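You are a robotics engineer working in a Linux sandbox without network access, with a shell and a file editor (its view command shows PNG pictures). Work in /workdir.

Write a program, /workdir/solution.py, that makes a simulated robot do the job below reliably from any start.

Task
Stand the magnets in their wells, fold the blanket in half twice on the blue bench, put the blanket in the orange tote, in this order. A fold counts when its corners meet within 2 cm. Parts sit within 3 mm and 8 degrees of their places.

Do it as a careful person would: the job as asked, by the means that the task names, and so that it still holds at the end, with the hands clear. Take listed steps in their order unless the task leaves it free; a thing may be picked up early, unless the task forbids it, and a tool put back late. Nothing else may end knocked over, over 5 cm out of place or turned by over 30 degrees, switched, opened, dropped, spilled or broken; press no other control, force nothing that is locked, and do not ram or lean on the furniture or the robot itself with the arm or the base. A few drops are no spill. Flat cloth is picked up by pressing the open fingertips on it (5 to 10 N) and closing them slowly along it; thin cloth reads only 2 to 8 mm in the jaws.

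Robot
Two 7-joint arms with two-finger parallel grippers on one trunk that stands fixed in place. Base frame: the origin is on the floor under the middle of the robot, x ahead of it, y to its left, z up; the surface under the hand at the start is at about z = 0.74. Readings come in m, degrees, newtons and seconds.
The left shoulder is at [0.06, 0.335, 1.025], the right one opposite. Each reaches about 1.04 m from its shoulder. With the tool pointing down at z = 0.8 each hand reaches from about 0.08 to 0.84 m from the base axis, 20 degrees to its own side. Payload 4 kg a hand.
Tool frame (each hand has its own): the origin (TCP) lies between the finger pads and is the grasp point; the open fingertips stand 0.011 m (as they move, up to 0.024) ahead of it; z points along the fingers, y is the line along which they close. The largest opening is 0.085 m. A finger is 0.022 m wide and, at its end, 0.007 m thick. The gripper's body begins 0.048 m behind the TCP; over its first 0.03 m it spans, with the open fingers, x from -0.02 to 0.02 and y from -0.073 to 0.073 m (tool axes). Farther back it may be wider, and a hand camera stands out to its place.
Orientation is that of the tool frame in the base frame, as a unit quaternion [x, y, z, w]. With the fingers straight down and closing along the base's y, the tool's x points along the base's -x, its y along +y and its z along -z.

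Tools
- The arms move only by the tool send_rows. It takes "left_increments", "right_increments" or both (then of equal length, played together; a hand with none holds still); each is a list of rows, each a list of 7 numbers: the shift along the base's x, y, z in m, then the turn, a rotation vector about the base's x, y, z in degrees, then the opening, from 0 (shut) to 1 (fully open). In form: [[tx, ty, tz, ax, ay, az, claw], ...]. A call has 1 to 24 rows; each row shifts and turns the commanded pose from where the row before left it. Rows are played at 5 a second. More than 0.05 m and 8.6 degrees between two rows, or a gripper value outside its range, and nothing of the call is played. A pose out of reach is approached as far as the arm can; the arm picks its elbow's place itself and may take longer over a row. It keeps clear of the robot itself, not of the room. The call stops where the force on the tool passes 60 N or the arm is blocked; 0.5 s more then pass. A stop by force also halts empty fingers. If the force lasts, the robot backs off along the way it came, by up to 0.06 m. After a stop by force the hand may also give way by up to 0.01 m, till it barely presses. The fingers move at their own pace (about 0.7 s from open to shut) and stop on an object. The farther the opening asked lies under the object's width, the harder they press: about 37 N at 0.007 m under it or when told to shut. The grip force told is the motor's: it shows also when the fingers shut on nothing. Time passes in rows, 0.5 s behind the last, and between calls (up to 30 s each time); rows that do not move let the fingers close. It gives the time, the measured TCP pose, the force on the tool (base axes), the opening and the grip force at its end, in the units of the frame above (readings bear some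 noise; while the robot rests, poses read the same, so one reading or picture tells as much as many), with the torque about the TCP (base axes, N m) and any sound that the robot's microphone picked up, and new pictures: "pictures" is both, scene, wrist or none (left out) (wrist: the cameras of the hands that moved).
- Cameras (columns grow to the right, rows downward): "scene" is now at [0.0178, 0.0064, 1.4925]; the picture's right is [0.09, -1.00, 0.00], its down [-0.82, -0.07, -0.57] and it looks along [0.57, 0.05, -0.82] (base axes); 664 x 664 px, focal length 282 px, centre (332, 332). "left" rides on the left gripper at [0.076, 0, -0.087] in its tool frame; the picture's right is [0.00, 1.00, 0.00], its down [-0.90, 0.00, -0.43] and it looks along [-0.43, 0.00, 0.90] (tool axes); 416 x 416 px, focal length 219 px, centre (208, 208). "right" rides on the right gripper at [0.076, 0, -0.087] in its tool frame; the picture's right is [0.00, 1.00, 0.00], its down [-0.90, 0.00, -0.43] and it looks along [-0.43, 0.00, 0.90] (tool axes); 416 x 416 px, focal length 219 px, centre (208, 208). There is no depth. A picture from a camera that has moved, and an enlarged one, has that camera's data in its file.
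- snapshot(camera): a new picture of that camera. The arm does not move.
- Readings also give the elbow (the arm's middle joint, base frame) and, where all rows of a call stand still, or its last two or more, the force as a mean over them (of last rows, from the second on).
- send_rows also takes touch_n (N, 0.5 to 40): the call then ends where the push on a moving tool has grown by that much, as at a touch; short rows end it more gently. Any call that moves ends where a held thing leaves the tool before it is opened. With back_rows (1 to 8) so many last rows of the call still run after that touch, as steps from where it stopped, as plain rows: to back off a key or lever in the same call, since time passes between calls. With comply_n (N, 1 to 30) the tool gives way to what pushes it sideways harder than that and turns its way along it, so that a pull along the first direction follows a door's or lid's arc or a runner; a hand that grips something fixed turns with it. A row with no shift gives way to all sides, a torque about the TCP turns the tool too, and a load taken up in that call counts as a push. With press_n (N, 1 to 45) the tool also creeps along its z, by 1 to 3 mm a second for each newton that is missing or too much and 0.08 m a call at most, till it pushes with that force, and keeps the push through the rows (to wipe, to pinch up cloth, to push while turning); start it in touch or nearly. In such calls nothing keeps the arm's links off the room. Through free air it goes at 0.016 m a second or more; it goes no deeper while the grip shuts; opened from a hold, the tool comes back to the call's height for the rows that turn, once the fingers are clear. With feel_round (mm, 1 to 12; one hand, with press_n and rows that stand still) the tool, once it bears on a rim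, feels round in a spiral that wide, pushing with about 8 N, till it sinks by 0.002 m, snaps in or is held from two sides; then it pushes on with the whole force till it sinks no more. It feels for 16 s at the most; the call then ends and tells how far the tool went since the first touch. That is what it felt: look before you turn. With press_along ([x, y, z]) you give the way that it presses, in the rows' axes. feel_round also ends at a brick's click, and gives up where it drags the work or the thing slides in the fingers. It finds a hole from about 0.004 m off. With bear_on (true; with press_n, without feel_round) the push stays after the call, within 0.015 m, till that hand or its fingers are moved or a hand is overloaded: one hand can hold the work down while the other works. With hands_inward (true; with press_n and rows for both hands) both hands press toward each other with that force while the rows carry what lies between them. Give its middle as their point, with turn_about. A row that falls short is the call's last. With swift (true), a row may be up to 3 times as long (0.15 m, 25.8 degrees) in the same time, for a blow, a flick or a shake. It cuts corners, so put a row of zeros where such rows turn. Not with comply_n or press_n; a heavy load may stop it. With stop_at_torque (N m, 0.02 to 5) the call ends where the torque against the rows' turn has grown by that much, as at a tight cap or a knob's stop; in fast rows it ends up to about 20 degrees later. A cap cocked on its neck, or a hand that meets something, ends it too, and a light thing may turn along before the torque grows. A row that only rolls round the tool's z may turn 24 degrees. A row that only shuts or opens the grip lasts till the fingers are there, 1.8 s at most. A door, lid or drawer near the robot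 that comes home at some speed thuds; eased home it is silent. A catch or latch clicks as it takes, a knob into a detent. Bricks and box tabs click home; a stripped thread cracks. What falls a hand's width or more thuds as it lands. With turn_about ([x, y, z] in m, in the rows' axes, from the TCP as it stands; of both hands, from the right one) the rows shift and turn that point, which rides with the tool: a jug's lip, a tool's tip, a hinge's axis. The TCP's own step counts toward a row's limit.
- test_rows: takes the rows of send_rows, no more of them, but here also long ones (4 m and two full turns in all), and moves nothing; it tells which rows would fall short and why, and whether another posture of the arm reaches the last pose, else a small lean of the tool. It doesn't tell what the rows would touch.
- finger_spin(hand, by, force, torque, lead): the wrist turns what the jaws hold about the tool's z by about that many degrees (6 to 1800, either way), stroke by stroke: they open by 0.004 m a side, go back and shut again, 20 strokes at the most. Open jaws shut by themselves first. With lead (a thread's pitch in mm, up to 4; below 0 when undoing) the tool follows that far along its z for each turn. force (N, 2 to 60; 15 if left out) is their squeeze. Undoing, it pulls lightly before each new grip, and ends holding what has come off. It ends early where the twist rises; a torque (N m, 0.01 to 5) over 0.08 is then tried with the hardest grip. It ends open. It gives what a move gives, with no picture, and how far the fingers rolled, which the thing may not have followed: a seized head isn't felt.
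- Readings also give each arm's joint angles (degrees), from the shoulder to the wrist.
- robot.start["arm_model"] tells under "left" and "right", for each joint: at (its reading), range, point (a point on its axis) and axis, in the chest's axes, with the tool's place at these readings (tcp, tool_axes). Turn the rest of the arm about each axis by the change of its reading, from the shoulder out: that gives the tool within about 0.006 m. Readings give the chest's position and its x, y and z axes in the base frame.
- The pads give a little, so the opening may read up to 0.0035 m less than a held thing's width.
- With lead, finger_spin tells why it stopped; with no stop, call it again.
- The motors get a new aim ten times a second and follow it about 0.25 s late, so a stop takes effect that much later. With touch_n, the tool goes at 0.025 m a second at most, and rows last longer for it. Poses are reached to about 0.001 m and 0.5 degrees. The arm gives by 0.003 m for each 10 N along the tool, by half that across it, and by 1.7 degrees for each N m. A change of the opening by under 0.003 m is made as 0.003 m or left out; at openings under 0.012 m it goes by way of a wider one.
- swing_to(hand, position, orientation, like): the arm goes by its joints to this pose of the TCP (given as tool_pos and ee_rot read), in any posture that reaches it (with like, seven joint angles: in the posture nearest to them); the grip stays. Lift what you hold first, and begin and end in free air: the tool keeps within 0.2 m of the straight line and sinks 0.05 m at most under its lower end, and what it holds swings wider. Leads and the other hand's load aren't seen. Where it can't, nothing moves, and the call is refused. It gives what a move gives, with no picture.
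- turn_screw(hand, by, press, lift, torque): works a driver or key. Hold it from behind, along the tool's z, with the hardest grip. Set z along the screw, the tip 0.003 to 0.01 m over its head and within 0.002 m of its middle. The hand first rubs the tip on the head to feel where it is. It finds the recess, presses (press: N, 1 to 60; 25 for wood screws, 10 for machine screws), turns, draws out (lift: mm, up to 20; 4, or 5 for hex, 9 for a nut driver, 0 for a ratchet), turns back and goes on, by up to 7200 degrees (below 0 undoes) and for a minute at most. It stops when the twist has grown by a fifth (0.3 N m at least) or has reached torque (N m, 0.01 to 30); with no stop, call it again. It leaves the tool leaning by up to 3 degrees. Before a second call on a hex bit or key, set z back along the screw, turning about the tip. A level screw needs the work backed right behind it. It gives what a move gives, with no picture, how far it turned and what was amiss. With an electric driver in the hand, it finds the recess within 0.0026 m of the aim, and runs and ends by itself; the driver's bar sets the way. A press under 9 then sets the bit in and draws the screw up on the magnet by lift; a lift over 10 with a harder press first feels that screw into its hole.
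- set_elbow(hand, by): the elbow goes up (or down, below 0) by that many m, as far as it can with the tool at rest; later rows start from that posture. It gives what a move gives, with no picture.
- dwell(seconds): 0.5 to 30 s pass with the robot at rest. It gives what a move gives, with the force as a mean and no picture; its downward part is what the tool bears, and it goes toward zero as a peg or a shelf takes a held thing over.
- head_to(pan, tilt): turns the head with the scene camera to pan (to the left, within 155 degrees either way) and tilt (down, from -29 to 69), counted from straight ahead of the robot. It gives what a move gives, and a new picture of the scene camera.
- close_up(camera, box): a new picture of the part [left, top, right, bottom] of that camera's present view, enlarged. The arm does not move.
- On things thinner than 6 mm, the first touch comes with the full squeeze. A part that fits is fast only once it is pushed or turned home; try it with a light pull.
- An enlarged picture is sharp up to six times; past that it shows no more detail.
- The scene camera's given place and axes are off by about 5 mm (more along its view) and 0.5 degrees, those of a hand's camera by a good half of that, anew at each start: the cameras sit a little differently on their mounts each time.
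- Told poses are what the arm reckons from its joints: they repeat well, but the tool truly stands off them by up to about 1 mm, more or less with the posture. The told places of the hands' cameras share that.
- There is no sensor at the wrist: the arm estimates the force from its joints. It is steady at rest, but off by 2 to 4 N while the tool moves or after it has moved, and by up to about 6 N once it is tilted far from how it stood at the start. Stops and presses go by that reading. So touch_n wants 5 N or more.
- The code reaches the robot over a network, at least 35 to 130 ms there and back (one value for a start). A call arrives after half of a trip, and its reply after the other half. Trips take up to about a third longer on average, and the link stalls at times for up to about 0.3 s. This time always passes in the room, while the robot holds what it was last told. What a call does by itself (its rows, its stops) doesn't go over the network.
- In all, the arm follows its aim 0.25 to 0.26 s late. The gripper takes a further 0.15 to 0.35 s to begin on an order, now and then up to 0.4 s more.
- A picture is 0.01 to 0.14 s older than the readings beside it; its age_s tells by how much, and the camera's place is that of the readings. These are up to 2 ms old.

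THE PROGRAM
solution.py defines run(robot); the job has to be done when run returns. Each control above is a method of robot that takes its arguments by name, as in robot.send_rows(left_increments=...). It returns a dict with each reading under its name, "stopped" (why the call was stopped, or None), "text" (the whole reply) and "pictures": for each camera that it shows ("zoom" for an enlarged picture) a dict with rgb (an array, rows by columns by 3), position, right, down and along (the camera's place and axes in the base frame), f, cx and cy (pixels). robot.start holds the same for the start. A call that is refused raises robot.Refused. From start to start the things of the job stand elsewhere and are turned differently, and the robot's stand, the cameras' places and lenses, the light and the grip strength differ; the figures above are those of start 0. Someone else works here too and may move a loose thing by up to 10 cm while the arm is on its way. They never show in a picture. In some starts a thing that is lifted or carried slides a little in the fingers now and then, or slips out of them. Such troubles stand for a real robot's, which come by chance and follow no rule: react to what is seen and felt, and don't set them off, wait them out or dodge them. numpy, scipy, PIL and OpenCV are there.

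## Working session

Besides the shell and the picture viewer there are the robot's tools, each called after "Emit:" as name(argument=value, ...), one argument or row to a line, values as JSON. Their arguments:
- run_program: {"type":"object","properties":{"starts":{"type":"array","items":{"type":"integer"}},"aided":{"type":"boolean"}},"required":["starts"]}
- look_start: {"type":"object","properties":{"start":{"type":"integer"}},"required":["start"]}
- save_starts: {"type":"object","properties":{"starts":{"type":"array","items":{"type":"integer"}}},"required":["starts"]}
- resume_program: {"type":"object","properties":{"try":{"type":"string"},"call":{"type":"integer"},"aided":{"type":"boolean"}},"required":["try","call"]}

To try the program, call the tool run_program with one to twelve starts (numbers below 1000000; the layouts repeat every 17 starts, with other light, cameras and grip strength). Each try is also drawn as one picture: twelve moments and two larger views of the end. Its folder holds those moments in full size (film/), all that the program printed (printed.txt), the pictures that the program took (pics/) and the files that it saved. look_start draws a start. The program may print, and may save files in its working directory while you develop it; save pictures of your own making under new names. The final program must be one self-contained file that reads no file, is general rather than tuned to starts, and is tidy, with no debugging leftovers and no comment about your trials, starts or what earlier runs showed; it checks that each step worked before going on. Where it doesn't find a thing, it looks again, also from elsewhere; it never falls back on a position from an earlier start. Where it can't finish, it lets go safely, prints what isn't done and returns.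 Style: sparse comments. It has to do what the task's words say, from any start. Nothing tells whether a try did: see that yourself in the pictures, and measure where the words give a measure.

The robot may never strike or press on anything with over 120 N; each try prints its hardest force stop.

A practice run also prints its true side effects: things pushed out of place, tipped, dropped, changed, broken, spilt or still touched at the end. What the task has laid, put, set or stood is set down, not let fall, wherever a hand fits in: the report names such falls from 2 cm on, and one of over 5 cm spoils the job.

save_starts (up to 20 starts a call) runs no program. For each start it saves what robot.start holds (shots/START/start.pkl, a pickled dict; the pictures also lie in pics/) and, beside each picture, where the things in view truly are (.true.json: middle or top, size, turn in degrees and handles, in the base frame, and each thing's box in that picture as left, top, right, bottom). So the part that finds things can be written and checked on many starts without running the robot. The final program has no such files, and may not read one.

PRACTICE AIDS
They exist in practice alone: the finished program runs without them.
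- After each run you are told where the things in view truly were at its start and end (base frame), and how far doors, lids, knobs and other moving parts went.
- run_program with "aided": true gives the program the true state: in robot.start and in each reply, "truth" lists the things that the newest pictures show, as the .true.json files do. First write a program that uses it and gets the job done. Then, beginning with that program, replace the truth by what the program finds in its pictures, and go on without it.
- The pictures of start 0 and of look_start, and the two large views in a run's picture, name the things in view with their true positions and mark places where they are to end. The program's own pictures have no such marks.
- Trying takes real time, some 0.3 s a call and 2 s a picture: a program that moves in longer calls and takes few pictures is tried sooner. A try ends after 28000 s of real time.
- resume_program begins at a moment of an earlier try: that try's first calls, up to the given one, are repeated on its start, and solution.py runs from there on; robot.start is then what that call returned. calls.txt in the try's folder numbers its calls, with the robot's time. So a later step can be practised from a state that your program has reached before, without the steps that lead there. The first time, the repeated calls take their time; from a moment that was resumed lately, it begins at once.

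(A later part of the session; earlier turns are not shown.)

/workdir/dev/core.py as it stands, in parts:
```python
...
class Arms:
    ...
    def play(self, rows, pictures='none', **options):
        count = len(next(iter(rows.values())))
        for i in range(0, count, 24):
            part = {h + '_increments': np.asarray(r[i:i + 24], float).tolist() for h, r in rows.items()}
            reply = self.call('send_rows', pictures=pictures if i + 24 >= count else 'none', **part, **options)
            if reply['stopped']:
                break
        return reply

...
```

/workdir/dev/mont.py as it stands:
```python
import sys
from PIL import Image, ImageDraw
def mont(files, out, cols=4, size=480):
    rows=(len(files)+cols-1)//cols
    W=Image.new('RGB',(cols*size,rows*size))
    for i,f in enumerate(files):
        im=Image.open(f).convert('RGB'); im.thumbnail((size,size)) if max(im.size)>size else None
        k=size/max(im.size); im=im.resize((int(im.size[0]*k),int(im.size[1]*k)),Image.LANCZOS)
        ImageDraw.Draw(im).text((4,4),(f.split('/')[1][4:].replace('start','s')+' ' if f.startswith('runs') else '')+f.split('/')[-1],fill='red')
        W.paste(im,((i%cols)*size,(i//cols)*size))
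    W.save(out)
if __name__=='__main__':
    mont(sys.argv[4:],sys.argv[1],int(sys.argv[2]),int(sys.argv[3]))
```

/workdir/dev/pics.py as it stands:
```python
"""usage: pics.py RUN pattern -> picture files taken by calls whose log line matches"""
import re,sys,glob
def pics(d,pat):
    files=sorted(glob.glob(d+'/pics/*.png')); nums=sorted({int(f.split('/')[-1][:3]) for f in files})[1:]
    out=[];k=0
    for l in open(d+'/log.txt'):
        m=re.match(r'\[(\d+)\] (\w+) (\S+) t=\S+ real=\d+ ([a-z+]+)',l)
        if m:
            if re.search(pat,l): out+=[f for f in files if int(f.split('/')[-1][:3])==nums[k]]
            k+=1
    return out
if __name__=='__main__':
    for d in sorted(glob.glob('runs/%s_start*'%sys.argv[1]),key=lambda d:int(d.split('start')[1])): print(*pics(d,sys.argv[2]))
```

```bash
cd /workdir && for s in 39 43 46 48; do echo "== $s"; grep -E '^##' runs/067_start$s/log.txt | awk '/STAGE rough/{p=1} p' | grep -E -A1 '^## (size|refine|packing|STAGE (flat|half|quarter)|SETBACK)' | grep -vE '^--|^## (hem|tote|spreading|rough|found|lifted)' | sed -E 's/([0-9]\.[0-9]{1})[0-9]+/\1/g; s/ +/ /g' | cut -c4-200 | head -32; done
```

```text
== 39
size [-14.1 4.4] [ 1.7 -17.5] [1.5 1.8 0.9 1.4] [5.2 4.8 8.9 3.6] [0.0, 0.3] [ 0.3 0.3 0.8 0.3 0.3 -0.0 0.8 -0.0]
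TRUE [342, 468, 355, 458, 581, 578] [[838, 313, 18], [833, -29, 1], [365, -25, 1], [380, 330, 1]] top 0.7
STAGE flat 415.1
shift left None [0.9 1. 1.0]
refine 0 [3.8]
refine 1 [7.1]
packing [(5.6, 89.8, 1), (2.1, 89.8, -1), (6.0, -90.1, 1), (8.0, -90.1, -1)]
pinch [(0.0, 7.8), (0.0, 7.8)]
size [ 3.9 -6.2] [-1.9 -1.7] [0.7 0.8 2.3 4.0] [ 0.3 0.2 0.3 -0.0 0.6 0.2 0.6 -0.0]
TRUE [355, 6, 356, 5, 361, 350] [[388, 266, 1], [387, -89, 1], [388, -95, 1], [388, 261, 3]] top 0.7
STAGE half 445.3
refine 0 [-0.2, -1.3]
refine 1 [1.7, -1.0]
pinch [(0.0, 6.7), (0.0, 7.7)]
STAGE quarter 487.7
size [34.0 8.2] [12.5 -4.1] [0.7 1.0 4.5 2.5] [ 0.3 0.1 0.3 -0.0 0.6 0.1 0.6 -0.0]
TRUE [37, 16, 36, 17, 53, 20] [[9, 25, -1], [-3, -10, -1], [-8, -25, 4], [1, 10, 0]] top 0.7
SETBACK the blanket does not lie as it should 491.6
SETBACK the arms would meet 517.4
tail (0.3, -0.0) 13.2 True 0.5 [-31.8 40. 0. ]
== 43
size [-6.9 -8.3] [-57.1 -61.6] [1.6 0.8 1.8 1.2] [1.1 1.0 1.7 6.2] [0.0, 0.5] [ 0.3 -0.3 0.2 0.1 0.6 -0.3 0.5 0.1]
TRUE [262, 460, 247, 470, 530, 530] [[583, 143, 1], [322, 124, 18], [354, -335, 3], [601, -327, 2]] top 0.7
size [-36.1 -45.6] [-42.8 -59.4] [0.1 2.7 3.2 1.0] [1.6 0.8 5.6 3.5] [0.2, 1.9] [ 0.7 0.0 0.3 0.0 0.7 -0.2 0.3 -0.2]
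TRUE [283, 449, 245, 440, 513, 520] [[763, -263, 1], [766, 20, 4], [317, -9, 2], [323, -254, 1]] top 0.7
size [-6.6 -4.0 ] [-58.9 -43.5 ] [1.1 0.8 4.1 0.8] [0.9 0.1 3.7 5.9] [0.0, 0.2] [ 0.3 0.0 0.8 0.0 0.3 -0.2 0.8 -0.2]
TRUE [284, 466, 240, 472, 525, 549] [[812, -270, 1], [805, 14, 3], [341, -38, 3], [340, -278, 3]] top 0.7
size [-6.4 -0.3] [-1.0 -4.8] [0.9 0.9 1.6 1.3] [1.5 1.2 4.3 3.1] [0.1, 0.2] [ 0.2 0.1 0.2 -0.3 0.6 0.1 0.6 -0.3]
TRUE [340, 467, 353, 474, 592, 576] [[293, -345, 4], [633, -330, 22], [637, 137, 1], [284, 129, 4]] top 0.7
STAGE flat 474.4
shift left [-0.0 -0.0 0.0] [0.9 1. 0.9]
refine 0 [4.8]
refine 1 [0.4]
packing [(59.7, 90.3, 1), (12.0, 90.3, -1), (119.6, -89.6, 1), (225.8, -89.6, -1)]
pinch [(0.0, 8.3), (0.0, 8.5)]
size [-0.2 3.9] [-3.8 -2.6] [0.7 0.1 1.5 1.8] [ 0.2 0.0 0.2 -0.2 0.5 0.0 0.5 -0.2]
TRUE [347, 23, 355, 3, 357, 345] [[294, 89, 4], [303, -258, 21], [296, -268, 1], [295, 87, 1]] top 0.7
STAGE half 510.7
refine 0 [0.3, -0.4]
refine 1 [5.1, 0.9]
pinch [(0.0, 7.5), (0.0, 6.8)]
STAGE quarter 553.3
size [16.9 9.5] [ 0.6 -4.2 ] [0.7 1.1 1.3 2.0] [ 0.3 -0.0 0.2 -0.1 0.5 -0.0 0.5 -0.1]
TRUE [44, 46, 1, 5, 7, 45] [[-6, 9, 3], [10, -33, -2], [-2, 12, -2], [-3, 11, -1]] top 0.7
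== 46
size [ 92.9 490.0] [1197.8 -29.2 ] [ 1.2 1.7 3.9 20.6] [221.0 12.7 0. 2.2] [0.1, 0.1] [ 0.5 0.4 0.6 -0.0 0.2 -1.0 0.3 -0.0]
TRUE [236, 311, 322, 431, 541, 318] [[345, 375, 20], [507, 204, 5], [644, -76, 1], [322, -55, 1]] top 0.7
size [ 1.8 -18.9] [-4.8 -9.6] [2.0 1.1 1.1 1.3] [ 3.6 8.0 3.9 18.4] [0.0, 0.4] [ 0.4 0.3 0.8 0.2 0.3 0.0 0.7 -0.0]
TRUE [352, 472, 341, 434, 595, 545] [[321, 42, 1], [415, 382, 1], [873, 265, 1], [745, -52, 3]] top 0.7
STAGE flat 498.2
refine 0 [-6.9]
refine 1 [0.6]
packing [(6.6, 90.2, 1), (2.8, 90.2, -1), (5.1, -89.7, 1), (6.6, -89.7, -1)]
pinch [(0.0, 8.0), (0.0, 6.5)]
size [ 4.4 -4.5] [-2.1 -2.1] [0.7 1.1 2.1 2.5] [ 0.3 0.2 0.3 -0.0 0.5 0.2 0.5 -0.0]
TRUE [356, 7, 357, 6, 363, 350] [[328, -83, 3], [327, 273, 3], [327, 280, 2], [329, -77, 1]] top 0.7
STAGE half 529.7
refine 0 [-0.5, -2.8]
refine 1 [2.4, -1.0]
pinch [(0.0, 8.2), (0.0, 8.2)]
== 48
size [-6.1 -4.6] [-7.0 -7.5 ] [1.1 1.3 1.0 1.1] [5.1 2.9 5.3 1.4] [0.0, 0.3] [ 0.4 0.3 0.9 0.3 0.4 -0.0 0.9 -0.0]
TRUE [351, 471, 354, 467, 589, 584] [[921, 316, 1], [925, -35, 1], [454, -43, 5], [454, 311, 1]] top 0.7
STAGE flat 441.1
shift left [ 0.0 0.0 -0.0] [0.9 1. 1.0]
refine 0 [-6.3]
refine 1 [-5.2]
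packing [(16.0, 90.0, 1), (5.1, 90.0, -1), (6.9, -89.9, 1), (8.8, -89.9, -1)]
pinch [(0.0, 8.0), (0.0, 8.2)]
size [ 2.3 -5.0] [-4.7 0.5] [0.2 0.9 1.4 4.0] [ 0.4 0.3 0.4 -0.0 0.6 0.3 0.6 -0.0]
TRUE [356, 9, 356, 6, 361, 351] [[456, 309, 5], [460, -47, 2], [452, -52, 5], [452, 304, 5]] top 0.7
STAGE half 474.4
refine 0 [1.6, 1.7]
refine 1 [0.8, -1.1]
pinch [(0.0, 7.5), (0.0, 8.3)]
STAGE quarter 516.3
size [39.4 -7.2] [ 2.9 -1.5] [2.5 1.1 2.1 4.4] [0.4 0.2 0.4 0.0 0.7 0.1 0.6 0.0]
TRUE [39, 9, 12, 37, 48, 6] [[15, 27, 0], [-2, -9, 0], [-8, -16, 0], [-6, -4, 0]] top 0.7
SETBACK the blanket does not lie as it should 519.9
SETBACK the blanket is not in view 546.8
Traceback (most recent call last):
```

```bash
cd /workdir && python3 dev/mont.py v/a.png 4 416 $(python3 dev/pics.py 067 'inspect<measure' | tr ' ' '\n' | grep -v '^$' | head -16)
```

```text
(no output)
```

View /workdir/v/a.png

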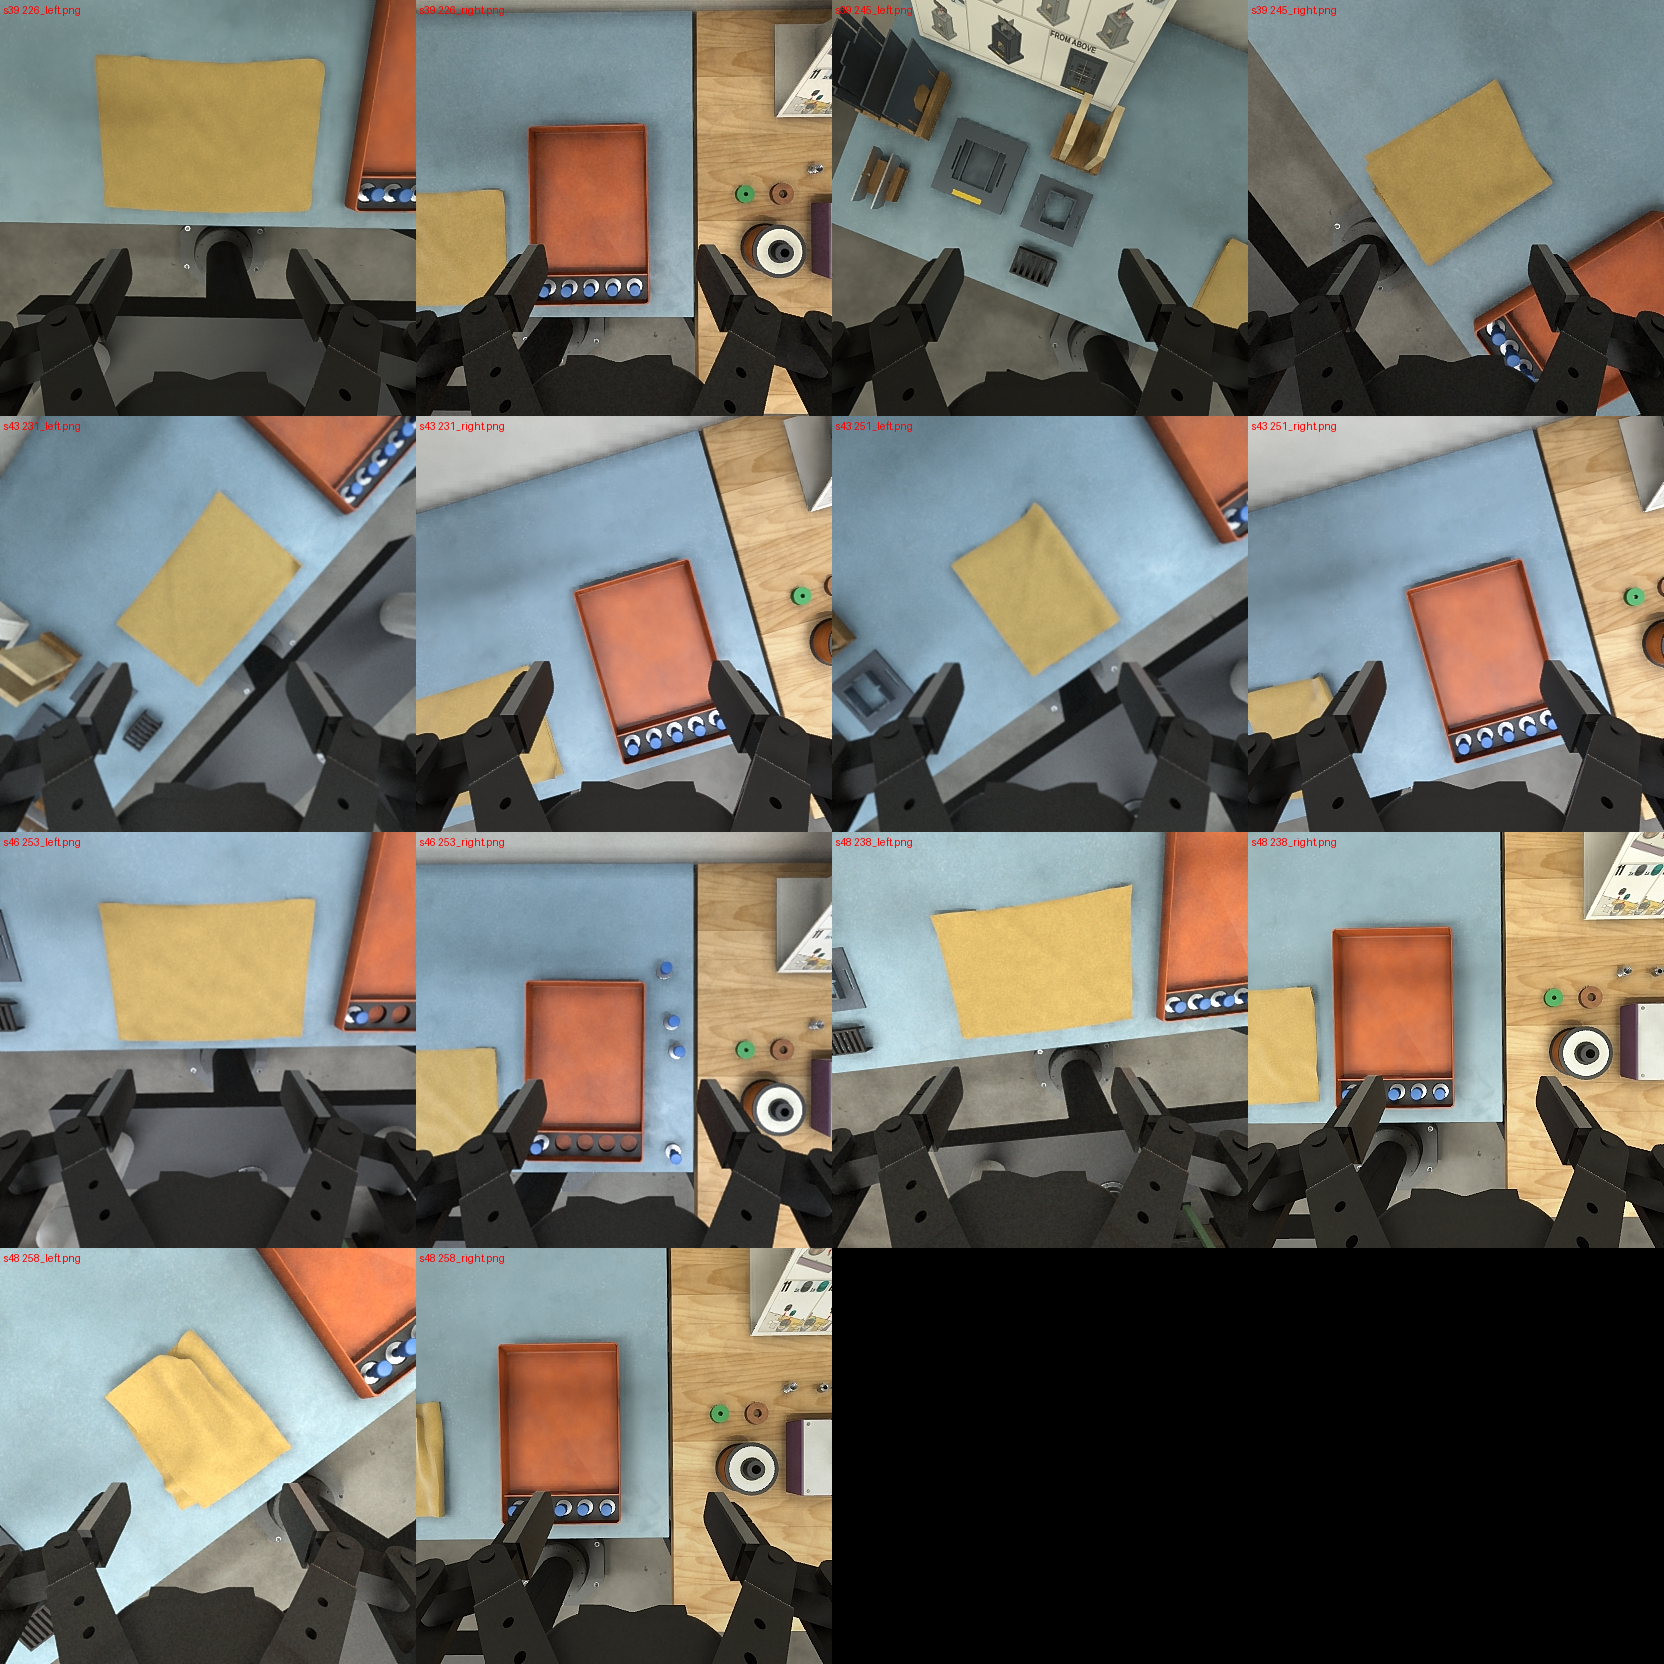

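```bash
cd /workdir && for s in 39 48 43 46; do echo "== $s"; awk '/STAGE half/{p=1} /STAGE quarter/{p=0} p' runs/067_start$s/log.txt | grep -E 'fold_again|TRUE' | grep -vE 'refine|hover' | sed -E 's/ real=[0-9]+//; s/send_rows //; s/<fold_again[^ ]*//; s/q\[[^]]*\]//g; s/ +/ /g' | cut -c1-230; done | head -100
```

```text
== 39
[189] gather t=454.6 | l [0.4083 0.0854 0.7405] F[0.3, -0.1, 0.0] gap 0.0764 g0.0 | r [0.5923 0.0844 0.7388] F[0.1, -0.8, 0.1] gap 0.076 g0.0 
[190] gather t=456.1 | l [0.4089 0.085 0.7359] F[-0.1, 0.0, 9.0] gap 0.0776 g3.6 | r [0.5936 0.0852 0.7338] F[0.0, -0.7, 6.1] gap 0.0769 g2.1 
[191] gather t=459.3 | l [0.4097 0.0838 0.7454] F[0.0, -1.5, 6.7] gap 0.0284 g0.7 | r [0.5946 0.0852 0.7428] F[1.0, -0.5, 7.7] gap 0.0293 g1.3 
## TRUE [305, 5, 305, 5, 310, 300] [[386, 238, 1], [390, -67, 1], [391, -72, 2], [386, 233, 3]] top 0.774
[192] ease_off t=460.3 | l [0.4093 0.086 0.7489] F[0.7, 0.0, -0.6] gap 0.0312 g0.4 | r [0.5921 0.0843 0.7433] F[1.1, 0.6, -0.5] gap 0.0288 g0.1 
[193] grip t=461.9 | l [0.4093 0.0859 0.749 ] F[0.7, 0.0, -0.5] gap 0.0769 g0.1 | r [0.5918 0.0843 0.7434] F[1.0, 0.6, -1.2] gap 0.076 g0.0 
[194] gather t=462.7 | l [0.4087 0.0853 0.7397] F[0.4, 0.1, 0.1] gap 0.0769 g0.0 | r [0.5922 0.0845 0.7375] F[0.6, -0.1, -0.5] gap 0.076 g0.2 
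[195] gather t=465.0 | l [0.4085 0.0852 0.7362] F[-1.3, 0.7, 9.4] gap 0.0769 g3.3 | r [0.593 0.0862 0.7336] F[-0.3, -1.6, 6.9] gap 0.0769 g2.3 
[196] gather t=469.0 | l [0.4088 0.0837 0.7457] F[-0.9, -0.5, 9.5] gap 0.0216 g3.0 | r [0.5938 0.0877 0.7437] F[0.7, -0.1, 7.9] gap 0.0211 g0.9 
## TRUE [252, 5, 250, 7, 257, 245] [[388, 213, 1], [392, -39, 1], [392, -44, 2], [387, 206, 2]] top 0.789
[197] ease_off t=470.0 | l [0.4088 0.0851 0.7492] F[-1.0, -0.1, -0.2] gap 0.0209 g0.0 | r [0.5927 0.0853 0.7441] F[0.7, -0.6, 1.1] gap 0.0209 g0.2 
[198] grip<has_all_plies t=475.6 | l [0.4084 0.0852 0.7499] F[-0.3, -1.1, -1.1] gap 0.0041 g33.9 | r [0.5924 0.0845 0.744 ] F[1.1, -0.9, 2.1] gap 0.006 g13.8 
## TRUE [259, 2, 250, 12, 261, 248] [[398, 222, 1], [390, -37, 1], [389, -39, 2], [393, 211, 1]] top 0.794
[199] lift<take_along t=476.8 | l [0.4085 0.0852 0.7736] F[0.5, 0.1, -0.1] gap 0.0041 g34.2 | r [0.5923 0.0849 0.7675] F[0.6, -1.0, -0.1] gap 0.006 g13.6 
[200] follow<take_along t=480.0 | l [0.409 0.2213 0.8899] F[-1.0, -0.1, 0.1] gap 0.0041 g34.3 | r [0.593 0.2204 0.8896] F[-0.2, -1.8, -0.2] gap 0.0043 g33.6 
## TRUE [28, 5, 21, 20, 33, 17] [[8, 5, -17], [-3, -6, 7], [-8, -8, 9], [2, 10, 2]] top 0.937
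[201] follow<take_along t=483.0 | l [0.4098 0.0312 0.7587] F[0.2, 0.0, 9.0] gap 0.0041 g33.9 | r [0.5924 0.0321 0.7571] F[2.2, 0.0, 4.5] gap 0.0043 g34.4 
## TRUE [37, 16, 36, 17, 53, 20] [[10, 25, -1], [-3, -10, -1], [-7, -25, 4], [1, 10, 0]] top 0.803
[202] grip<sweep_off t=485.4 | l [0.4092 0.0303 0.76 ] F[-0.2, -0.3, -0.4] gap 0.0351 g0.0 | r [0.5918 0.0309 0.7552] F[1.9, -1.1, 0.3] gap 0.0356 g0.0 
[203] sweep_off t=487.7 | l [0.4085 0.0019 0.8348] F[0.0, -0.6, 0.5] gap 0.0351 g0.1 | r [0.5922 0.0014 0.8348] F[1.5, -0.4, -1.6] gap 0.0356 g0.1 
== 48
[199] gather t=483.7 | l [0.4763 0.1311 0.7411] F[-0.4, 1.0, -0.5] gap 0.0765 g0.1 | r [0.6606 0.1303 0.7395] F[1.0, -0.8, -0.5] gap 0.0765 g0.1 
[200] gather t=485.1 | l [0.4779 0.1306 0.7388] F[-1.8, 0.1, 8.1] gap 0.0771 g2.5 | r [0.6619 0.1315 0.7352] F[0.3, -2.3, 7.4] gap 0.0774 g2.4 
[201] gather t=489.8 | l [0.4786 0.1286 0.7471] F[-0.7, -0.5, 7.5] gap 0.0307 g2.5 | r [0.6622 0.1335 0.7443] F[0.9, -1.0, 8.3] gap 0.0304 g2.0 
## TRUE [309, 9, 308, 6, 314, 303] [[454, 284, 4], [467, -25, 2], [460, -30, 5], [451, 278, 5]] top 0.77
[202] ease_off t=490.8 | l [0.4765 0.1308 0.7482] F[-0.2, 0.2, 0.1] gap 0.0301 g0.1 | r [0.6611 0.1313 0.7444] F[1.5, -0.2, 2.1] gap 0.0294 g0.3 
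[203] grip t=492.6 | l [0.4764 0.1309 0.7484] F[-0.3, 0.3, -0.3] gap 0.0762 g0.0 | r [0.661 0.1302 0.7426] F[0.3, -1.1, -0.2] gap 0.0762 g0.0 
[204] gather t=493.5 | l [0.4769 0.1315 0.7412] F[0.2, -0.8, -0.7] gap 0.0762 g0.1 | r [0.6602 0.1309 0.7396] F[0.0, -0.4, 0.1] gap 0.0762 g0.0 
[205] gather t=495.0 | l [0.4781 0.1304 0.7385] F[-1.1, 1.2, 8.2] gap 0.0774 g3.1 | r [0.6605 0.1319 0.7361] F[-0.3, -0.4, 7.4] gap 0.0771 g2.2 
[206] gather t=497.6 | l [0.4788 0.1286 0.7475] F[0.1, -0.4, 7.9] gap 0.0221 g2.0 | r [0.6617 0.1324 0.7455] F[-0.3, -1.3, 8.4] gap 0.0224 g2.6 
## TRUE [267, 9, 267, 5, 272, 262] [[457, 263, 4], [466, -4, 2], [458, -9, 4], [454, 258, 5]] top 0.781
[207] ease_off t=498.4 | l [0.4767 0.131 0.7489] F[-0.5, 0.8, -0.5] gap 0.0211 g0.8 | r [0.66 0.1306 0.746 ] F[0.4, -0.3, 1.6] gap 0.0221 g0.8 
[208] grip<has_all_plies t=504.1 | l [0.4777 0.1309 0.7505] F[-0.1, 1.0, 2.3] gap 0.0051 g5.7 | r [0.6597 0.1309 0.7465] F[-1.1, -1.3, 3.3] gap 0.0058 g15.6 
## TRUE [250, 8, 249, 5, 254, 245] [[457, 259, 3], [461, 9, 2], [454, 5, 4], [455, 254, 4]] top 0.791
[209] lift<take_along t=505.4 | l [0.4775 0.131 0.7727] F[-0.6, 1.0, -1.4] gap 0.0048 g5.2 | r [0.6604 0.1309 0.7687] F[0.6, -1.7, -0.7] gap 0.0058 g15.2 
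[210] follow<take_along t=509.4 | l [0.4776 0.2665 0.8896] F[0.1, 0.3, -0.5] gap 0.0048 g5.4 | r [0.6594 0.2666 0.8895] F[1.2, -0.7, 0.3] gap 0.0051 g14.6 
## TRUE [33, 11, 33, 38, 39, 22] [[20, -6, -15], [-7, -2, 5], [-14, -11, 5], [1, 19, 7]] top 0.932
[211] follow<take_along t=512.6 | l [0.477 0.0777 0.7552] F[1.1, 1.4, 0.8] gap 0.0048 g5.3 | r [0.6586 0.0759 0.7545] F[0.2, -0.5, 0.7] gap 0.0058 g14.7 
## TRUE [41, 8, 12, 37, 49, 6] [[16, 28, 1], [-2, -9, 0], [-8, -15, 0], [-5, -3, 0]] top 0.798
[212] grip<sweep_off t=514.0 | l [0.4769 0.0779 0.7552] F[0.8, 1.6, 0.7] gap 0.0349 g0.1 | r [0.6586 0.0763 0.755 ] F[0.3, -0.5, 0.6] gap 0.0355 g0.1 
[213] sweep_off t=516.3 | l [0.4764 0.0479 0.8352] F[0.5, 0.2, -1.5] gap 0.0349 g0.0 | r [0.659 0.0467 0.8351] F[0.1, -1.2, -0.8] gap 0.0355 g0.0 
== 43
[193] gather t=519.9 | l [ 0.3201 -0.0861 0.7378] F[1.0, -1.7, 0.8] gap 0.0763 g0.1 | r [ 0.5021 -0.0852 0.7362] F[0.8, -0.2, 0.5] gap 0.0763 g0.0 
[194] gather t=521.3 | l [ 0.3206 -0.0865 0.7344] F[0.0, -0.1, 8.2] gap 0.0772 g2.5 | r [ 0.503 -0.0848 0.7321] F[-2.4, -0.4, 8.2] gap 0.0772 g2.7 
[195] gather t=524.7 | l [ 0.3209 -0.0872 0.7438] F[1.8, -1.8, 7.5] gap 0.0292 g0.6 | r [ 0.5045 -0.085 0.7417] F[0.5, 0.2, 6.8] gap 0.0295 g1.2 
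## TRUE [301, 23, 310, 4, 311, 300] [[296, 65, 5], [306, -236, 21], [299, -246, 1], [297, 64, 1]] top 0.773
[196] ease_off t=525.8 | l [ 0.3208 -0.0854 0.7473] F[-0.7, -0.3, 1.1] gap 0.0292 g0.1 | r [ 0.5026 -0.0853 0.7442] F[1.0, -0.9, -0.5] gap 0.0292 g0.0 
[197] grip t=527.1 | l [ 0.3208 -0.0855 0.7474] F[-0.8, -0.2, 1.4] gap 0.0763 g0.1 | r [ 0.5027 -0.0853 0.7442] F[1.1, -0.8, -0.4] gap 0.076 g0.1 
[198] gather t=528.0 | l [ 0.3198 -0.0859 0.7376] F[-0.9, 1.3, 1.4] gap 0.0763 g0.0 | r [ 0.5019 -0.0849 0.7356] F[0.1, -1.2, 0.9] gap 0.076 g0.1 
[199] gather t=529.4 | l [ 0.3202 -0.0861 0.7337] F[-0.5, 0.4, 6.7] gap 0.0772 g1.3 | r [ 0.5028 -0.0845 0.732 ] F[-1.1, -1.3, 8.6] gap 0.0769 g2.7 
[200] gather t=535.2 | l [ 0.3204 -0.0868 0.7438] F[-1.7, -0.1, 8.2] gap 0.0216 g1.9 | r [ 0.504 -0.084 0.7422] F[0.4, -1.7, 9.2] gap 0.0216 g1.7 
## TRUE [246, 24, 256, 3, 257, 246] [[295, 38, 4], [307, -208, 22], [301, -219, 1], [297, 37, 1]] top 0.787
[201] ease_off t=536.0 | l [ 0.3201 -0.0855 0.7468] F[-0.8, 0.4, 0.7] gap 0.0209 g0.0 | r [ 0.5025 -0.0853 0.7431] F[0.1, -0.2, -0.6] gap 0.0209 g0.1 
[202] grip<has_all_plies t=541.6 | l [ 0.32 -0.0856 0.747 ] F[-0.4, 0.3, 0.7] gap 0.014 g26.0 | r [ 0.5027 -0.0851 0.744 ] F[-0.1, 0.4, 1.3] gap 0.0076 g12.2 
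## TRUE [251, 25, 263, 3, 264, 250] [[299, 42, 4], [307, -209, 22], [301, -222, 1], [301, 41, 1]] top 0.791
[203] lift<take_along t=542.7 | l [ 0.3198 -0.0856 0.7714] F[1.0, 0.3, 0.3] gap 0.014 g25.6 | r [ 0.5022 -0.0852 0.7677] F[0.4, -0.3, 0.4] gap 0.0072 g11.6 
[204] follow<take_along t=546.0 | l [0.3197 0.0497 0.889 ] F[0.6, -0.4, 0.3] gap 0.014 g25.7 | r [0.5024 0.0509 0.8894] F[-0.1, -0.5, -0.8] gap 0.004 g2.6 
## TRUE [34, 33, 14, 9, 23, 30] [[-3, 14, 4], [1, -19, 13], [2, -1, -15], [1, 7, -2]] top 0.934
[205] follow<take_along t=548.9 | l [ 0.32 -0.1397 0.7551] F[0.6, 0.8, 1.1] gap 0.014 g25.6 | r [ 0.5033 -0.1386 0.7568] F[-0.9, -0.7, 5.5] gap 0.0049 g4.1 
## TRUE [46, 47, 1, 5, 7, 46] [[-6, 10, 3], [10, -33, -2], [-2, 13, -2], [-3, 12, -1]] top 0.8
[206] grip<sweep_off t=551.1 | l [ 0.32 -0.1395 0.7554] F[0.6, 0.6, 0.8] gap 0.0347 g0.0 | r [ 0.5028 -0.139 0.7573] F[-0.7, 0.0, 1.0] gap 0.0347 g0.1 
[207] sweep_off t=553.3 | l [ 0.3198 -0.1694 0.8347] F[0.1, -0.7, -1.3] gap 0.0347 g0.0 | r [ 0.5026 -0.1683 0.8343] F[0.2, -0.7, -0.3] gap 0.0347 g0.1 
== 46
[214] gather t=540.7 | l [0.3518 0.1014 0.7381] F[-0.7, 0.3, -0.9] gap 0.0759 g0.1 | r [0.5351 0.1008 0.7362] F[0.2, 0.1, 0.5] gap 0.0759 g0.1 
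[215] gather t=542.1 | l [0.3521 0.1006 0.7341] F[-1.3, 1.1, 9.2] gap 0.0777 g3.0 | r [0.5366 0.1025 0.7319] F[-0.2, -1.5, 7.7] gap 0.0768 g3.1 
[216] gather t=544.5 | l [0.3526 0.1006 0.7436] F[0.4, 0.9, 8.2] gap 0.0297 g1.7 | r [0.5366 0.1029 0.7416] F[0.2, -0.7, 8.2] gap 0.0288 g0.8 
## TRUE [307, 8, 310, 5, 315, 302] [[330, -60, 3], [325, 247, 3], [325, 255, 2], [331, -55, 1]] top 0.77
[217] ease_off t=545.3 | l [0.3518 0.1011 0.7471] F[-0.1, 1.3, -1.0] gap 0.0288 g0.0 | r [0.5357 0.1014 0.7422] F[0.0, -1.5, 0.4] gap 0.0279 g0.3 
[218] grip t=546.8 | l [0.3512 0.1014 0.7467] F[0.3, 1.0, -1.0] gap 0.0765 g0.0 | r [0.5354 0.1011 0.742 ] F[-0.2, -1.6, 0.8] gap 0.0765 g0.1 
[219] gather t=547.6 | l [0.3521 0.101 0.7377] F[-0.8, 1.5, -0.6] gap 0.0765 g0.1 | r [0.5351 0.1012 0.7366] F[0.1, 0.4, -0.1] gap 0.0765 g0.0 
[220] gather t=549.6 | l [0.3525 0.1004 0.7344] F[-0.1, 2.3, 8.7] gap 0.0771 g4.0 | r [0.5356 0.1024 0.7317] F[-0.4, -0.9, 7.6] gap 0.0777 g3.1 
[221] gather t=553.2 | l [0.3525 0.1005 0.7443] F[0.2, 0.2, 8.2] gap 0.0219 g0.0 | r [0.5366 0.1032 0.7418] F[0.9, -0.4, 8.3] gap 0.0216 g2.2 
## TRUE [257, 8, 260, 5, 265, 252] [[331, -35, 2], [327, 222, 3], [327, 230, 2], [333, -30, 1]] top 0.779
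[222] ease_off t=554.0 | l [0.352 0.1005 0.7475] F[0.1, 0.3, -1.5] gap 0.0219 g0.7 | r [0.5351 0.1017 0.7424] F[1.9, 1.2, -1.1] gap 0.0207 g0.2 
[223] grip<has_all_plies t=559.6 | l [0.3515 0.1004 0.7479] F[1.0, 0.1, -0.4] gap 0.0132 g23.5 | r [0.5348 0.1011 0.7426] F[-0.2, 0.0, 1.1] gap 0.0069 g7.2 
## TRUE [261, 8, 267, 3, 269, 259] [[328, -30, 2], [326, 231, 3], [326, 239, 2], [330, -28, 1]] top 0.782
[224] lift<take_along t=560.8 | l [0.3525 0.1007 0.7721] F[-0.2, 0.6, -1.5] gap 0.0129 g23.5 | r [0.5346 0.1011 0.7652] F[1.0, -0.8, 1.1] gap 0.0063 g6.2 
 packet = self.fold_again(corners, sign)
 File "solution.py", line 1601, in fold_again
```

```bash
cd /workdir && ls runs/067_start39/film | head -20; cat dev/t24.py | head -70; ls -d runs/05[0-9]*
```

```text
00_0s.png
01_22s.png
02_50s.png
03_86s.png
04_111s.png
05_140s.png
06_181s.png
07_226s.png
08_281s.png
09_396s.png
10_492s.png
11_562s.png


HAND_BALLS[5] = [0, 0, 0.125, 0.03]
def head_zoom(arms, p, r=45):
    v = View(arms.call('snapshot', camera='scene')['pictures']['scene']) if not hasattr(arms, 'head') else arms.head
    arms.head = v
    x, y = v.pixel(p)
    arms.call('close_up', camera='scene', box=[int(x - r), int(y - r), int(x + r), int(y + r)])

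def grips_(arms): return [(arms.gap(h), arms.now[h + '_grasp_force']) for h in HANDS]

def run(robot):
    robot = Spy(robot)
    try:
        O = dict(opening=0.05, tilt=0, variants=((0, 0.04, 0.02), (-30, 0.04, 0.02)), down=0.008, lean=0)
        O.update(KKK); print(O)
        arms, bench = resumed(robot, claw=1.0)
        b = Blanket(arms, bench, 0.0275)
        f, width = Frame(np.array([0.4535, 0.0545, TOP]), 89.8), 0.235
        g = Frame(f.origin, -90.0)
        az = {'left': 179.8, 'right': -0.2}
        def poses(s, bank=0, tilt=0):
            return {h: pose(s(0, SIDE[h] * (width / 2 - INSET)), az[h], O['tilt'] + (tilt if h == 'right' else -tilt), bank * -SIDE[h]) for h in HANDS}
        grips = poses(f)
        print(grips, clearance(grips), [strain(h, grips[h]) for h in HANDS])
        arms.reach({h: moved(q, 0.06 * UP) for h, q in grips.items()})
        b.gather(grips, O['opening'])
        b.lift(*HANDS)
        def go(stations, bank, tilt=0, **k):
            arms.glide({h: [poses(s, bank, tilt)[h] for s in stations] for h in HANDS}, **k)
        packet = f.shifted(0.02)
        hang = SHORT / 2 - 0.024
        S = lambda a, up: packet.shifted(-(a - SHORT / 4), up)
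        for bank, drag, last in O['variants']:
            go([S(0.07, 0.12), S(-0.04, hang + 0.025)], 0, 10, step=0.04, rest=3)
            state(robot, arms, f'hang {bank}', g)
            go([S(0.08, hang - 0.055), S(hang - 0.011, drag)], bank, step=0.028)
            state(robot, arms, f'dragged {bank} {drag}', g)
            go([S(hang - 0.007, last)], 0, step=0.02)
            state(robot, arms, f'laid {last}', g)
        held = {h: arms.pose(h) for h in HANDS}
        arms.grip(HANDS, 0.035)
        arms.glide({h: [moved(q, 0.05 * UP)] for h, q in held.items()}, pictures='wrist')
        state(robot, arms, 'free', g)
        arms.grip(HANDS, 0.05)
        arms.glide({h: [pose(at(q[:3], TOP + O['down']), q[3], q[4], -SIDE[h] * O['lean']) for up in (0,)] for h, q in held.items()}, step=0.02)
        print('force', [arms.now[h + '_ft_force'] for h in HANDS])
        arms.grip(HANDS, 0)
        print('again', grips_(arms))
        b.lift(*HANDS)
        go([S(0.07, 0.12), S(-0.04, hang + 0.025)], 0, 10, step=0.04, rest=3)
        state(robot, arms, 'hang', g)
    except Exception:
        print(_tb.format_exc())
        arms.look('scene')
runs/050_start1
runs/051_start1
runs/052_start1
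runs/053_start1
runs/054_start1
runs/055_start1
runs/056_start1
runs/057_start1
runs/058_start1
runs/059_start1
```

```bash
cd /workdir && for s in 39 48 43; do echo "== $s"; awk '/STAGE half/{p=1} /SETBACK/{if(p)exit} p' runs/067_start$s/log.txt | grep -E -A3 'has_all_plies<fold_again|<take_along<fold_again|sweep_off<fold_again' | grep -E '^\[|^     c ' | sed -E 's/ real=[0-9]+//; s/send_rows //; s/<fold_again[^ ]*//; s/F\[[^]]*\]//g; s/gap [0-9.]+ g[0-9.]+//g; s/ +/ /g' | cut -c1-200; done; echo; grep -E '^## |^     c ' runs/057_start1/log.txt | cut -c1-200 | head -40
```

```text
== 39
[198] grip<has_all_plies t=475.6 | l [0.4084 0.0852 0.7499] q[ 60 37 19 128 53 4 -98] | r [0.5924 0.0845 0.744 ] q[ 50 60 21 63 -16 52 -32]
 c [[0.398, 0.222, 0.741], [0.39, -0.037, 0.741], [0.389, -0.039, 0.742], [0.393, 0.211, 0.741]] open 0.36 top 0.794
[199] lift<take_along t=476.8 | l [0.4085 0.0852 0.7736] q[ 54 32 11 127 51 10 -95] | r [0.5923 0.0849 0.7675] q[ 50 59 22 62 -15 54 -32]
 c [[0.397, 0.215, 0.741], [0.387, -0.028, 0.741], [0.386, -0.031, 0.742], [0.392, 0.204, 0.741]] open 0.35 top 0.817
[200] follow<take_along t=480.0 | l [0.409 0.2213 0.8899] q[ 6 13 -16 122 12 38 -31] | r [0.593 0.2204 0.8896] q[ 42 50 7 63 -30 44 -24]
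 c [[0.398, 0.226, 0.743], [0.387, 0.215, 0.767], [0.382, 0.213, 0.769], [0.392, 0.231, 0.762]] open 0.07 top 0.937
[201] follow<take_along t=483.0 | l [0.4098 0.0312 0.7587] q[ 59 37 11 120 42 14 -92] | r [0.5924 0.0321 0.7571] q[ 47 55 21 73 -16 46 -26]
 c [[0.401, 0.171, 0.741], [0.388, 0.136, 0.741], [0.384, 0.121, 0.746], [0.392, 0.156, 0.742]] open 0.21 top 0.803
[202] grip<sweep_off t=485.4 | l [0.4092 0.0303 0.76 ] q[ 60 37 10 120 42 14 -92] | r [0.5918 0.0309 0.7552] q[ 48 55 21 73 -16 46 -27]
 c [[0.4, 0.17, 0.741], [0.388, 0.136, 0.741], [0.383, 0.12, 0.746], [0.392, 0.155, 0.742]] open 0.23 top 0.8
[203] sweep_off t=487.7 | l [0.4085 0.0019 0.8348] q[ 54 29 0 112 33 31 -82] | r [0.5922 0.0014 0.8348] q[ 46 47 22 74 -13 53 -25]
 c [[0.4, 0.17, 0.741], [0.388, 0.135, 0.741], [0.383, 0.12, 0.746], [0.392, 0.155, 0.742]] open 0.28 top 0.759
[204] reach<view_at<overlook<inspect<measure t=491.6 right+left | l [0.5234 0.5226 1.0596] q[-7 8 18 98 -5 50 5] | r [0.4787 0.028 0.9601] q[37 24 1 92 -9 48 25]
== 48
[208] grip<has_all_plies t=504.1 | l [0.4777 0.1309 0.7505] q[ 25 42 -19 130 118 34 -151] | r [0.6597 0.1309 0.7465] q[ 54 68 30 50 -18 51 -36]
 c [[0.457, 0.259, 0.743], [0.461, 0.009, 0.742], [0.454, 0.005, 0.744], [0.455, 0.254, 0.744]] open 0.36 top 0.791
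[209] lift<take_along t=505.4 | l [0.4775 0.131 0.7727] q[ 25 37 -18 130 111 30 -145] | r [0.6604 0.1309 0.7687] q[ 54 66 30 49 -17 53 -36]
 c [[0.459, 0.263, 0.745], [0.463, 0.013, 0.742], [0.456, 0.01, 0.745], [0.456, 0.249, 0.742]] open 0.36 top 0.813
[210] follow<take_along t=509.4 | l [0.4776 0.2665 0.8896] q[-48 25 -58 124 21 21 -24] | r [0.6594 0.2666 0.8895] q[ 56 55 22 61 -29 27 -36]
 c [[0.491, 0.245, 0.741], [0.464, 0.249, 0.761], [0.457, 0.24, 0.761], [0.472, 0.27, 0.763]] open 0.08 top 0.932
[211] follow<take_along t=512.6 | l [0.477 0.0777 0.7552] q[ 43 38 4 117 48 13 -85] | r [0.6586 0.0759 0.7545] q[ 37 60 14 64 -29 44 -15]
 c [[0.484, 0.233, 0.742], [0.466, 0.196, 0.741], [0.46, 0.19, 0.741], [0.463, 0.202, 0.741]] open 0.21 top 0.798
[212] grip<sweep_off t=514.0 | l [0.4769 0.0779 0.7552] q[ 43 38 4 117 48 13 -85] | r [0.6586 0.0763 0.755 ] q[ 37 60 14 64 -29 44 -15]
 c [[0.483, 0.233, 0.741], [0.466, 0.197, 0.741], [0.46, 0.19, 0.741], [0.462, 0.202, 0.741]] open 0.24 top 0.796
[213] sweep_off t=516.3 | l [0.4764 0.0479 0.8352] q[ 36 31 -10 110 38 31 -75] | r [0.659 0.0467 0.8351] q[ 35 52 15 64 -26 51 -15]
[214] reach<view_at<overlook<inspect<measure t=519.9 right+left | l [0.5378 0.1332 0.9604] q[-12 25 -43 97 18 47 3] | r [ 0.5599 -0.343 1.0601] q[23 8 28 98 -7 51 7]
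== 43
[202] grip<has_all_plies t=541.6 | l [ 0.32 -0.0856 0.747 ] q[ 52 45 -19 102 40 37 -98] | r [ 0.5027 -0.0851 0.744 ] q[ 27 46 -4 94 4 40 -32]
 c [[0.299, 0.042, 0.744], [0.307, -0.209, 0.762], [0.301, -0.222, 0.741], [0.301, 0.041, 0.741]] open 0.38 top 0.791
[203] lift<take_along t=542.7 | l [ 0.3198 -0.0856 0.7714] q[ 50 42 -21 102 37 40 -96] | r [ 0.5022 -0.0852 0.7677] q[ 26 44 -4 93 4 43 -32]
 c [[0.301, 0.036, 0.745], [0.307, -0.203, 0.762], [0.301, -0.218, 0.741], [0.303, 0.035, 0.741]] open 0.36 top 0.815
[204] follow<take_along t=546.0 | l [0.3197 0.0497 0.889 ] q[ 32 18 -27 116 24 45 -75] | r [0.5024 0.0509 0.8894] q[ 39 44 -4 66 3 70 -42]
 c [[0.299, 0.057, 0.76], [0.302, 0.024, 0.769], [0.303, 0.043, 0.741], [0.302, 0.05, 0.754]] open 0.06 top 0.934
[205] follow<take_along t=548.9 | l [ 0.32 -0.1397 0.7551] q[ 56 48 -18 92 35 44 -94] | r [ 0.5033 -0.1386 0.7568] q[ 21 43 -4 98 4 39 -26]
 c [[0.301, -0.01, 0.746], [0.317, -0.053, 0.741], [0.305, -0.007, 0.741], [0.304, -0.008, 0.742]] open 0.2 top 0.8
[206] grip<sweep_off t=551.1 | l [ 0.32 -0.1395 0.7554] q[ 56 48 -18 92 35 44 -94] | r [ 0.5028 -0.139 0.7573] q[ 21 43 -4 98 4 39 -26]
 c [[0.302, -0.01, 0.746], [0.317, -0.052, 0.741], [0.306, -0.007, 0.741], [0.305, -0.008, 0.742]] open 0.22 top 0.792
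[207] sweep_off t=553.3 | l [ 0.3198 -0.1694 0.8347] q[ 56 44 -22 82 30 56 -89] | r [ 0.5026 -0.1683 0.8343] q[ 17 34 -4 97 4 49 -23]
[208] reach<view_at<overlook<inspect<measure t=556.4 right+left | l [ 0.3797 -0.0842 0.9954] q[ 30 23 -38 92 26 56 -39] | r [ 0.5396 -0.4755 1.0606] q[-12 8 6 97 -3 51 4]

## {'strokes': ((0.076, 0.03), (0.076, 0.022)), 'tilt': 0, 'drag': 0.04, 'last': 0.014, 'pin': 0.04, 'pics': True, 'regrip': True}
     c [[0.339, -0.121, 0.742], [0.35, 0.226, 0.743], [0.339, 0.23, 0.741], [0.342, -0.124, 0.741]] open 0.5 top 0.755
     c [[0.342, -0.098, 0.742], [0.347, 0.198, 0.743], [0.336, 0.202, 0.741], [0.344, -0.101, 0.741]] open 0.44 top 0.773
## stroke moved [23, -28, -28, 23] [-3, 3, 3, -2] top 0.773 [(-2, 2.0, 0.0292, 1.0, 9.5), (1, 1.6, 0.0279, 1.1, 7.0)]
     c [[0.336, -0.097, 0.742], [0.348, 0.201, 0.743], [0.337, 0.205, 0.741], [0.339, -0.1, 0.741]] open 0.43 top 0.774
     c [[0.336, -0.097, 0.742], [0.348, 0.204, 0.743], [0.337, 0.208, 0.741], [0.338, -0.1, 0.741]] open 0.43 top 0.772
## reopened moved [24, -22, -22, 24] [3, 2, 2, 4] top 0.772 [(2, 3.6, 0.0762, 0.0, 0.1), (-2, 1.1, 0.0755, 0.1, -1.2)]
     c [[0.338, -0.071, 0.742], [0.347, 0.175, 0.743], [0.335, 0.179, 0.741], [0.34, -0.074, 0.741]] open 0.37 top 0.788
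## stroke moved [50, -51, -51, 50] [1, 3, 4, 2] top 0.788 [(-2, 2.7, 0.0207, 1.7, 5.9), (2, 2.1, 0.0207, 0.1, 7.8)]
     c [[0.334, -0.072, 0.742], [0.348, 0.177, 0.743], [0.337, 0.182, 0.741], [0.337, -0.074, 0.741]] open 0.37 top 0.79
     c [[0.33, -0.066, 0.742], [0.348, 0.175, 0.743], [0.337, 0.179, 0.741], [0.333, -0.068, 0.741]] open 0.36 top 0.792
## shut moved [55, -51, -51, 56] [9, 2, 2, 9] top 0.792 [(1, 5.0, 0.0044, 30.8, 2.1), (-1, 2.3, 0.0153, 28.0, 3.5)]
     c [[0.332, -0.059, 0.742], [0.345, 0.166, 0.743], [0.334, 0.17, 0.741], [0.334, -0.062, 0.741]] open 0.35 top 0.816
     c [[0.333, 0.201, 0.763], [0.35, 0.215, 0.769], [0.339, 0.21, 0.762], [0.337, 0.205, 0.76]] open 0.05 top 0.935
## hang 0.1225 [124, 118, 125, 127] [[7, -7, -1], [-7, 10, 5], [-2, -1, -2], [3, -3, -4]] worst 23 mid [340, 208, 764] [0.0044, 0.0153] 0.935 0.05
     c [[0.325, 0.151, 0.741], [0.346, 0.163, 0.746], [0.332, 0.164, 0.744], [0.329, 0.161, 0.741]] open 0.21 top 0.803
## laid [[9, -8, -2], [-3, 13, 3], [-4, -1, 1], [-1, -4, -2]] worst 25 mid [333, 160, 743] [0.0044, 0.0153] 0.803 0.21
     c [[0.324, 0.153, 0.741], [0.345, 0.164, 0.746], [0.332, 0.166, 0.744], [0.328, 0.162, 0.741]] open 0.22 top 0.791
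## free [[8, -8, -2], [-3, 13, 3], [-5, 0, 1], [-1, -4, -2]] worst 24 mid [332, 161, 743] [0.0357, 0.0354] 0.773 0.25
```

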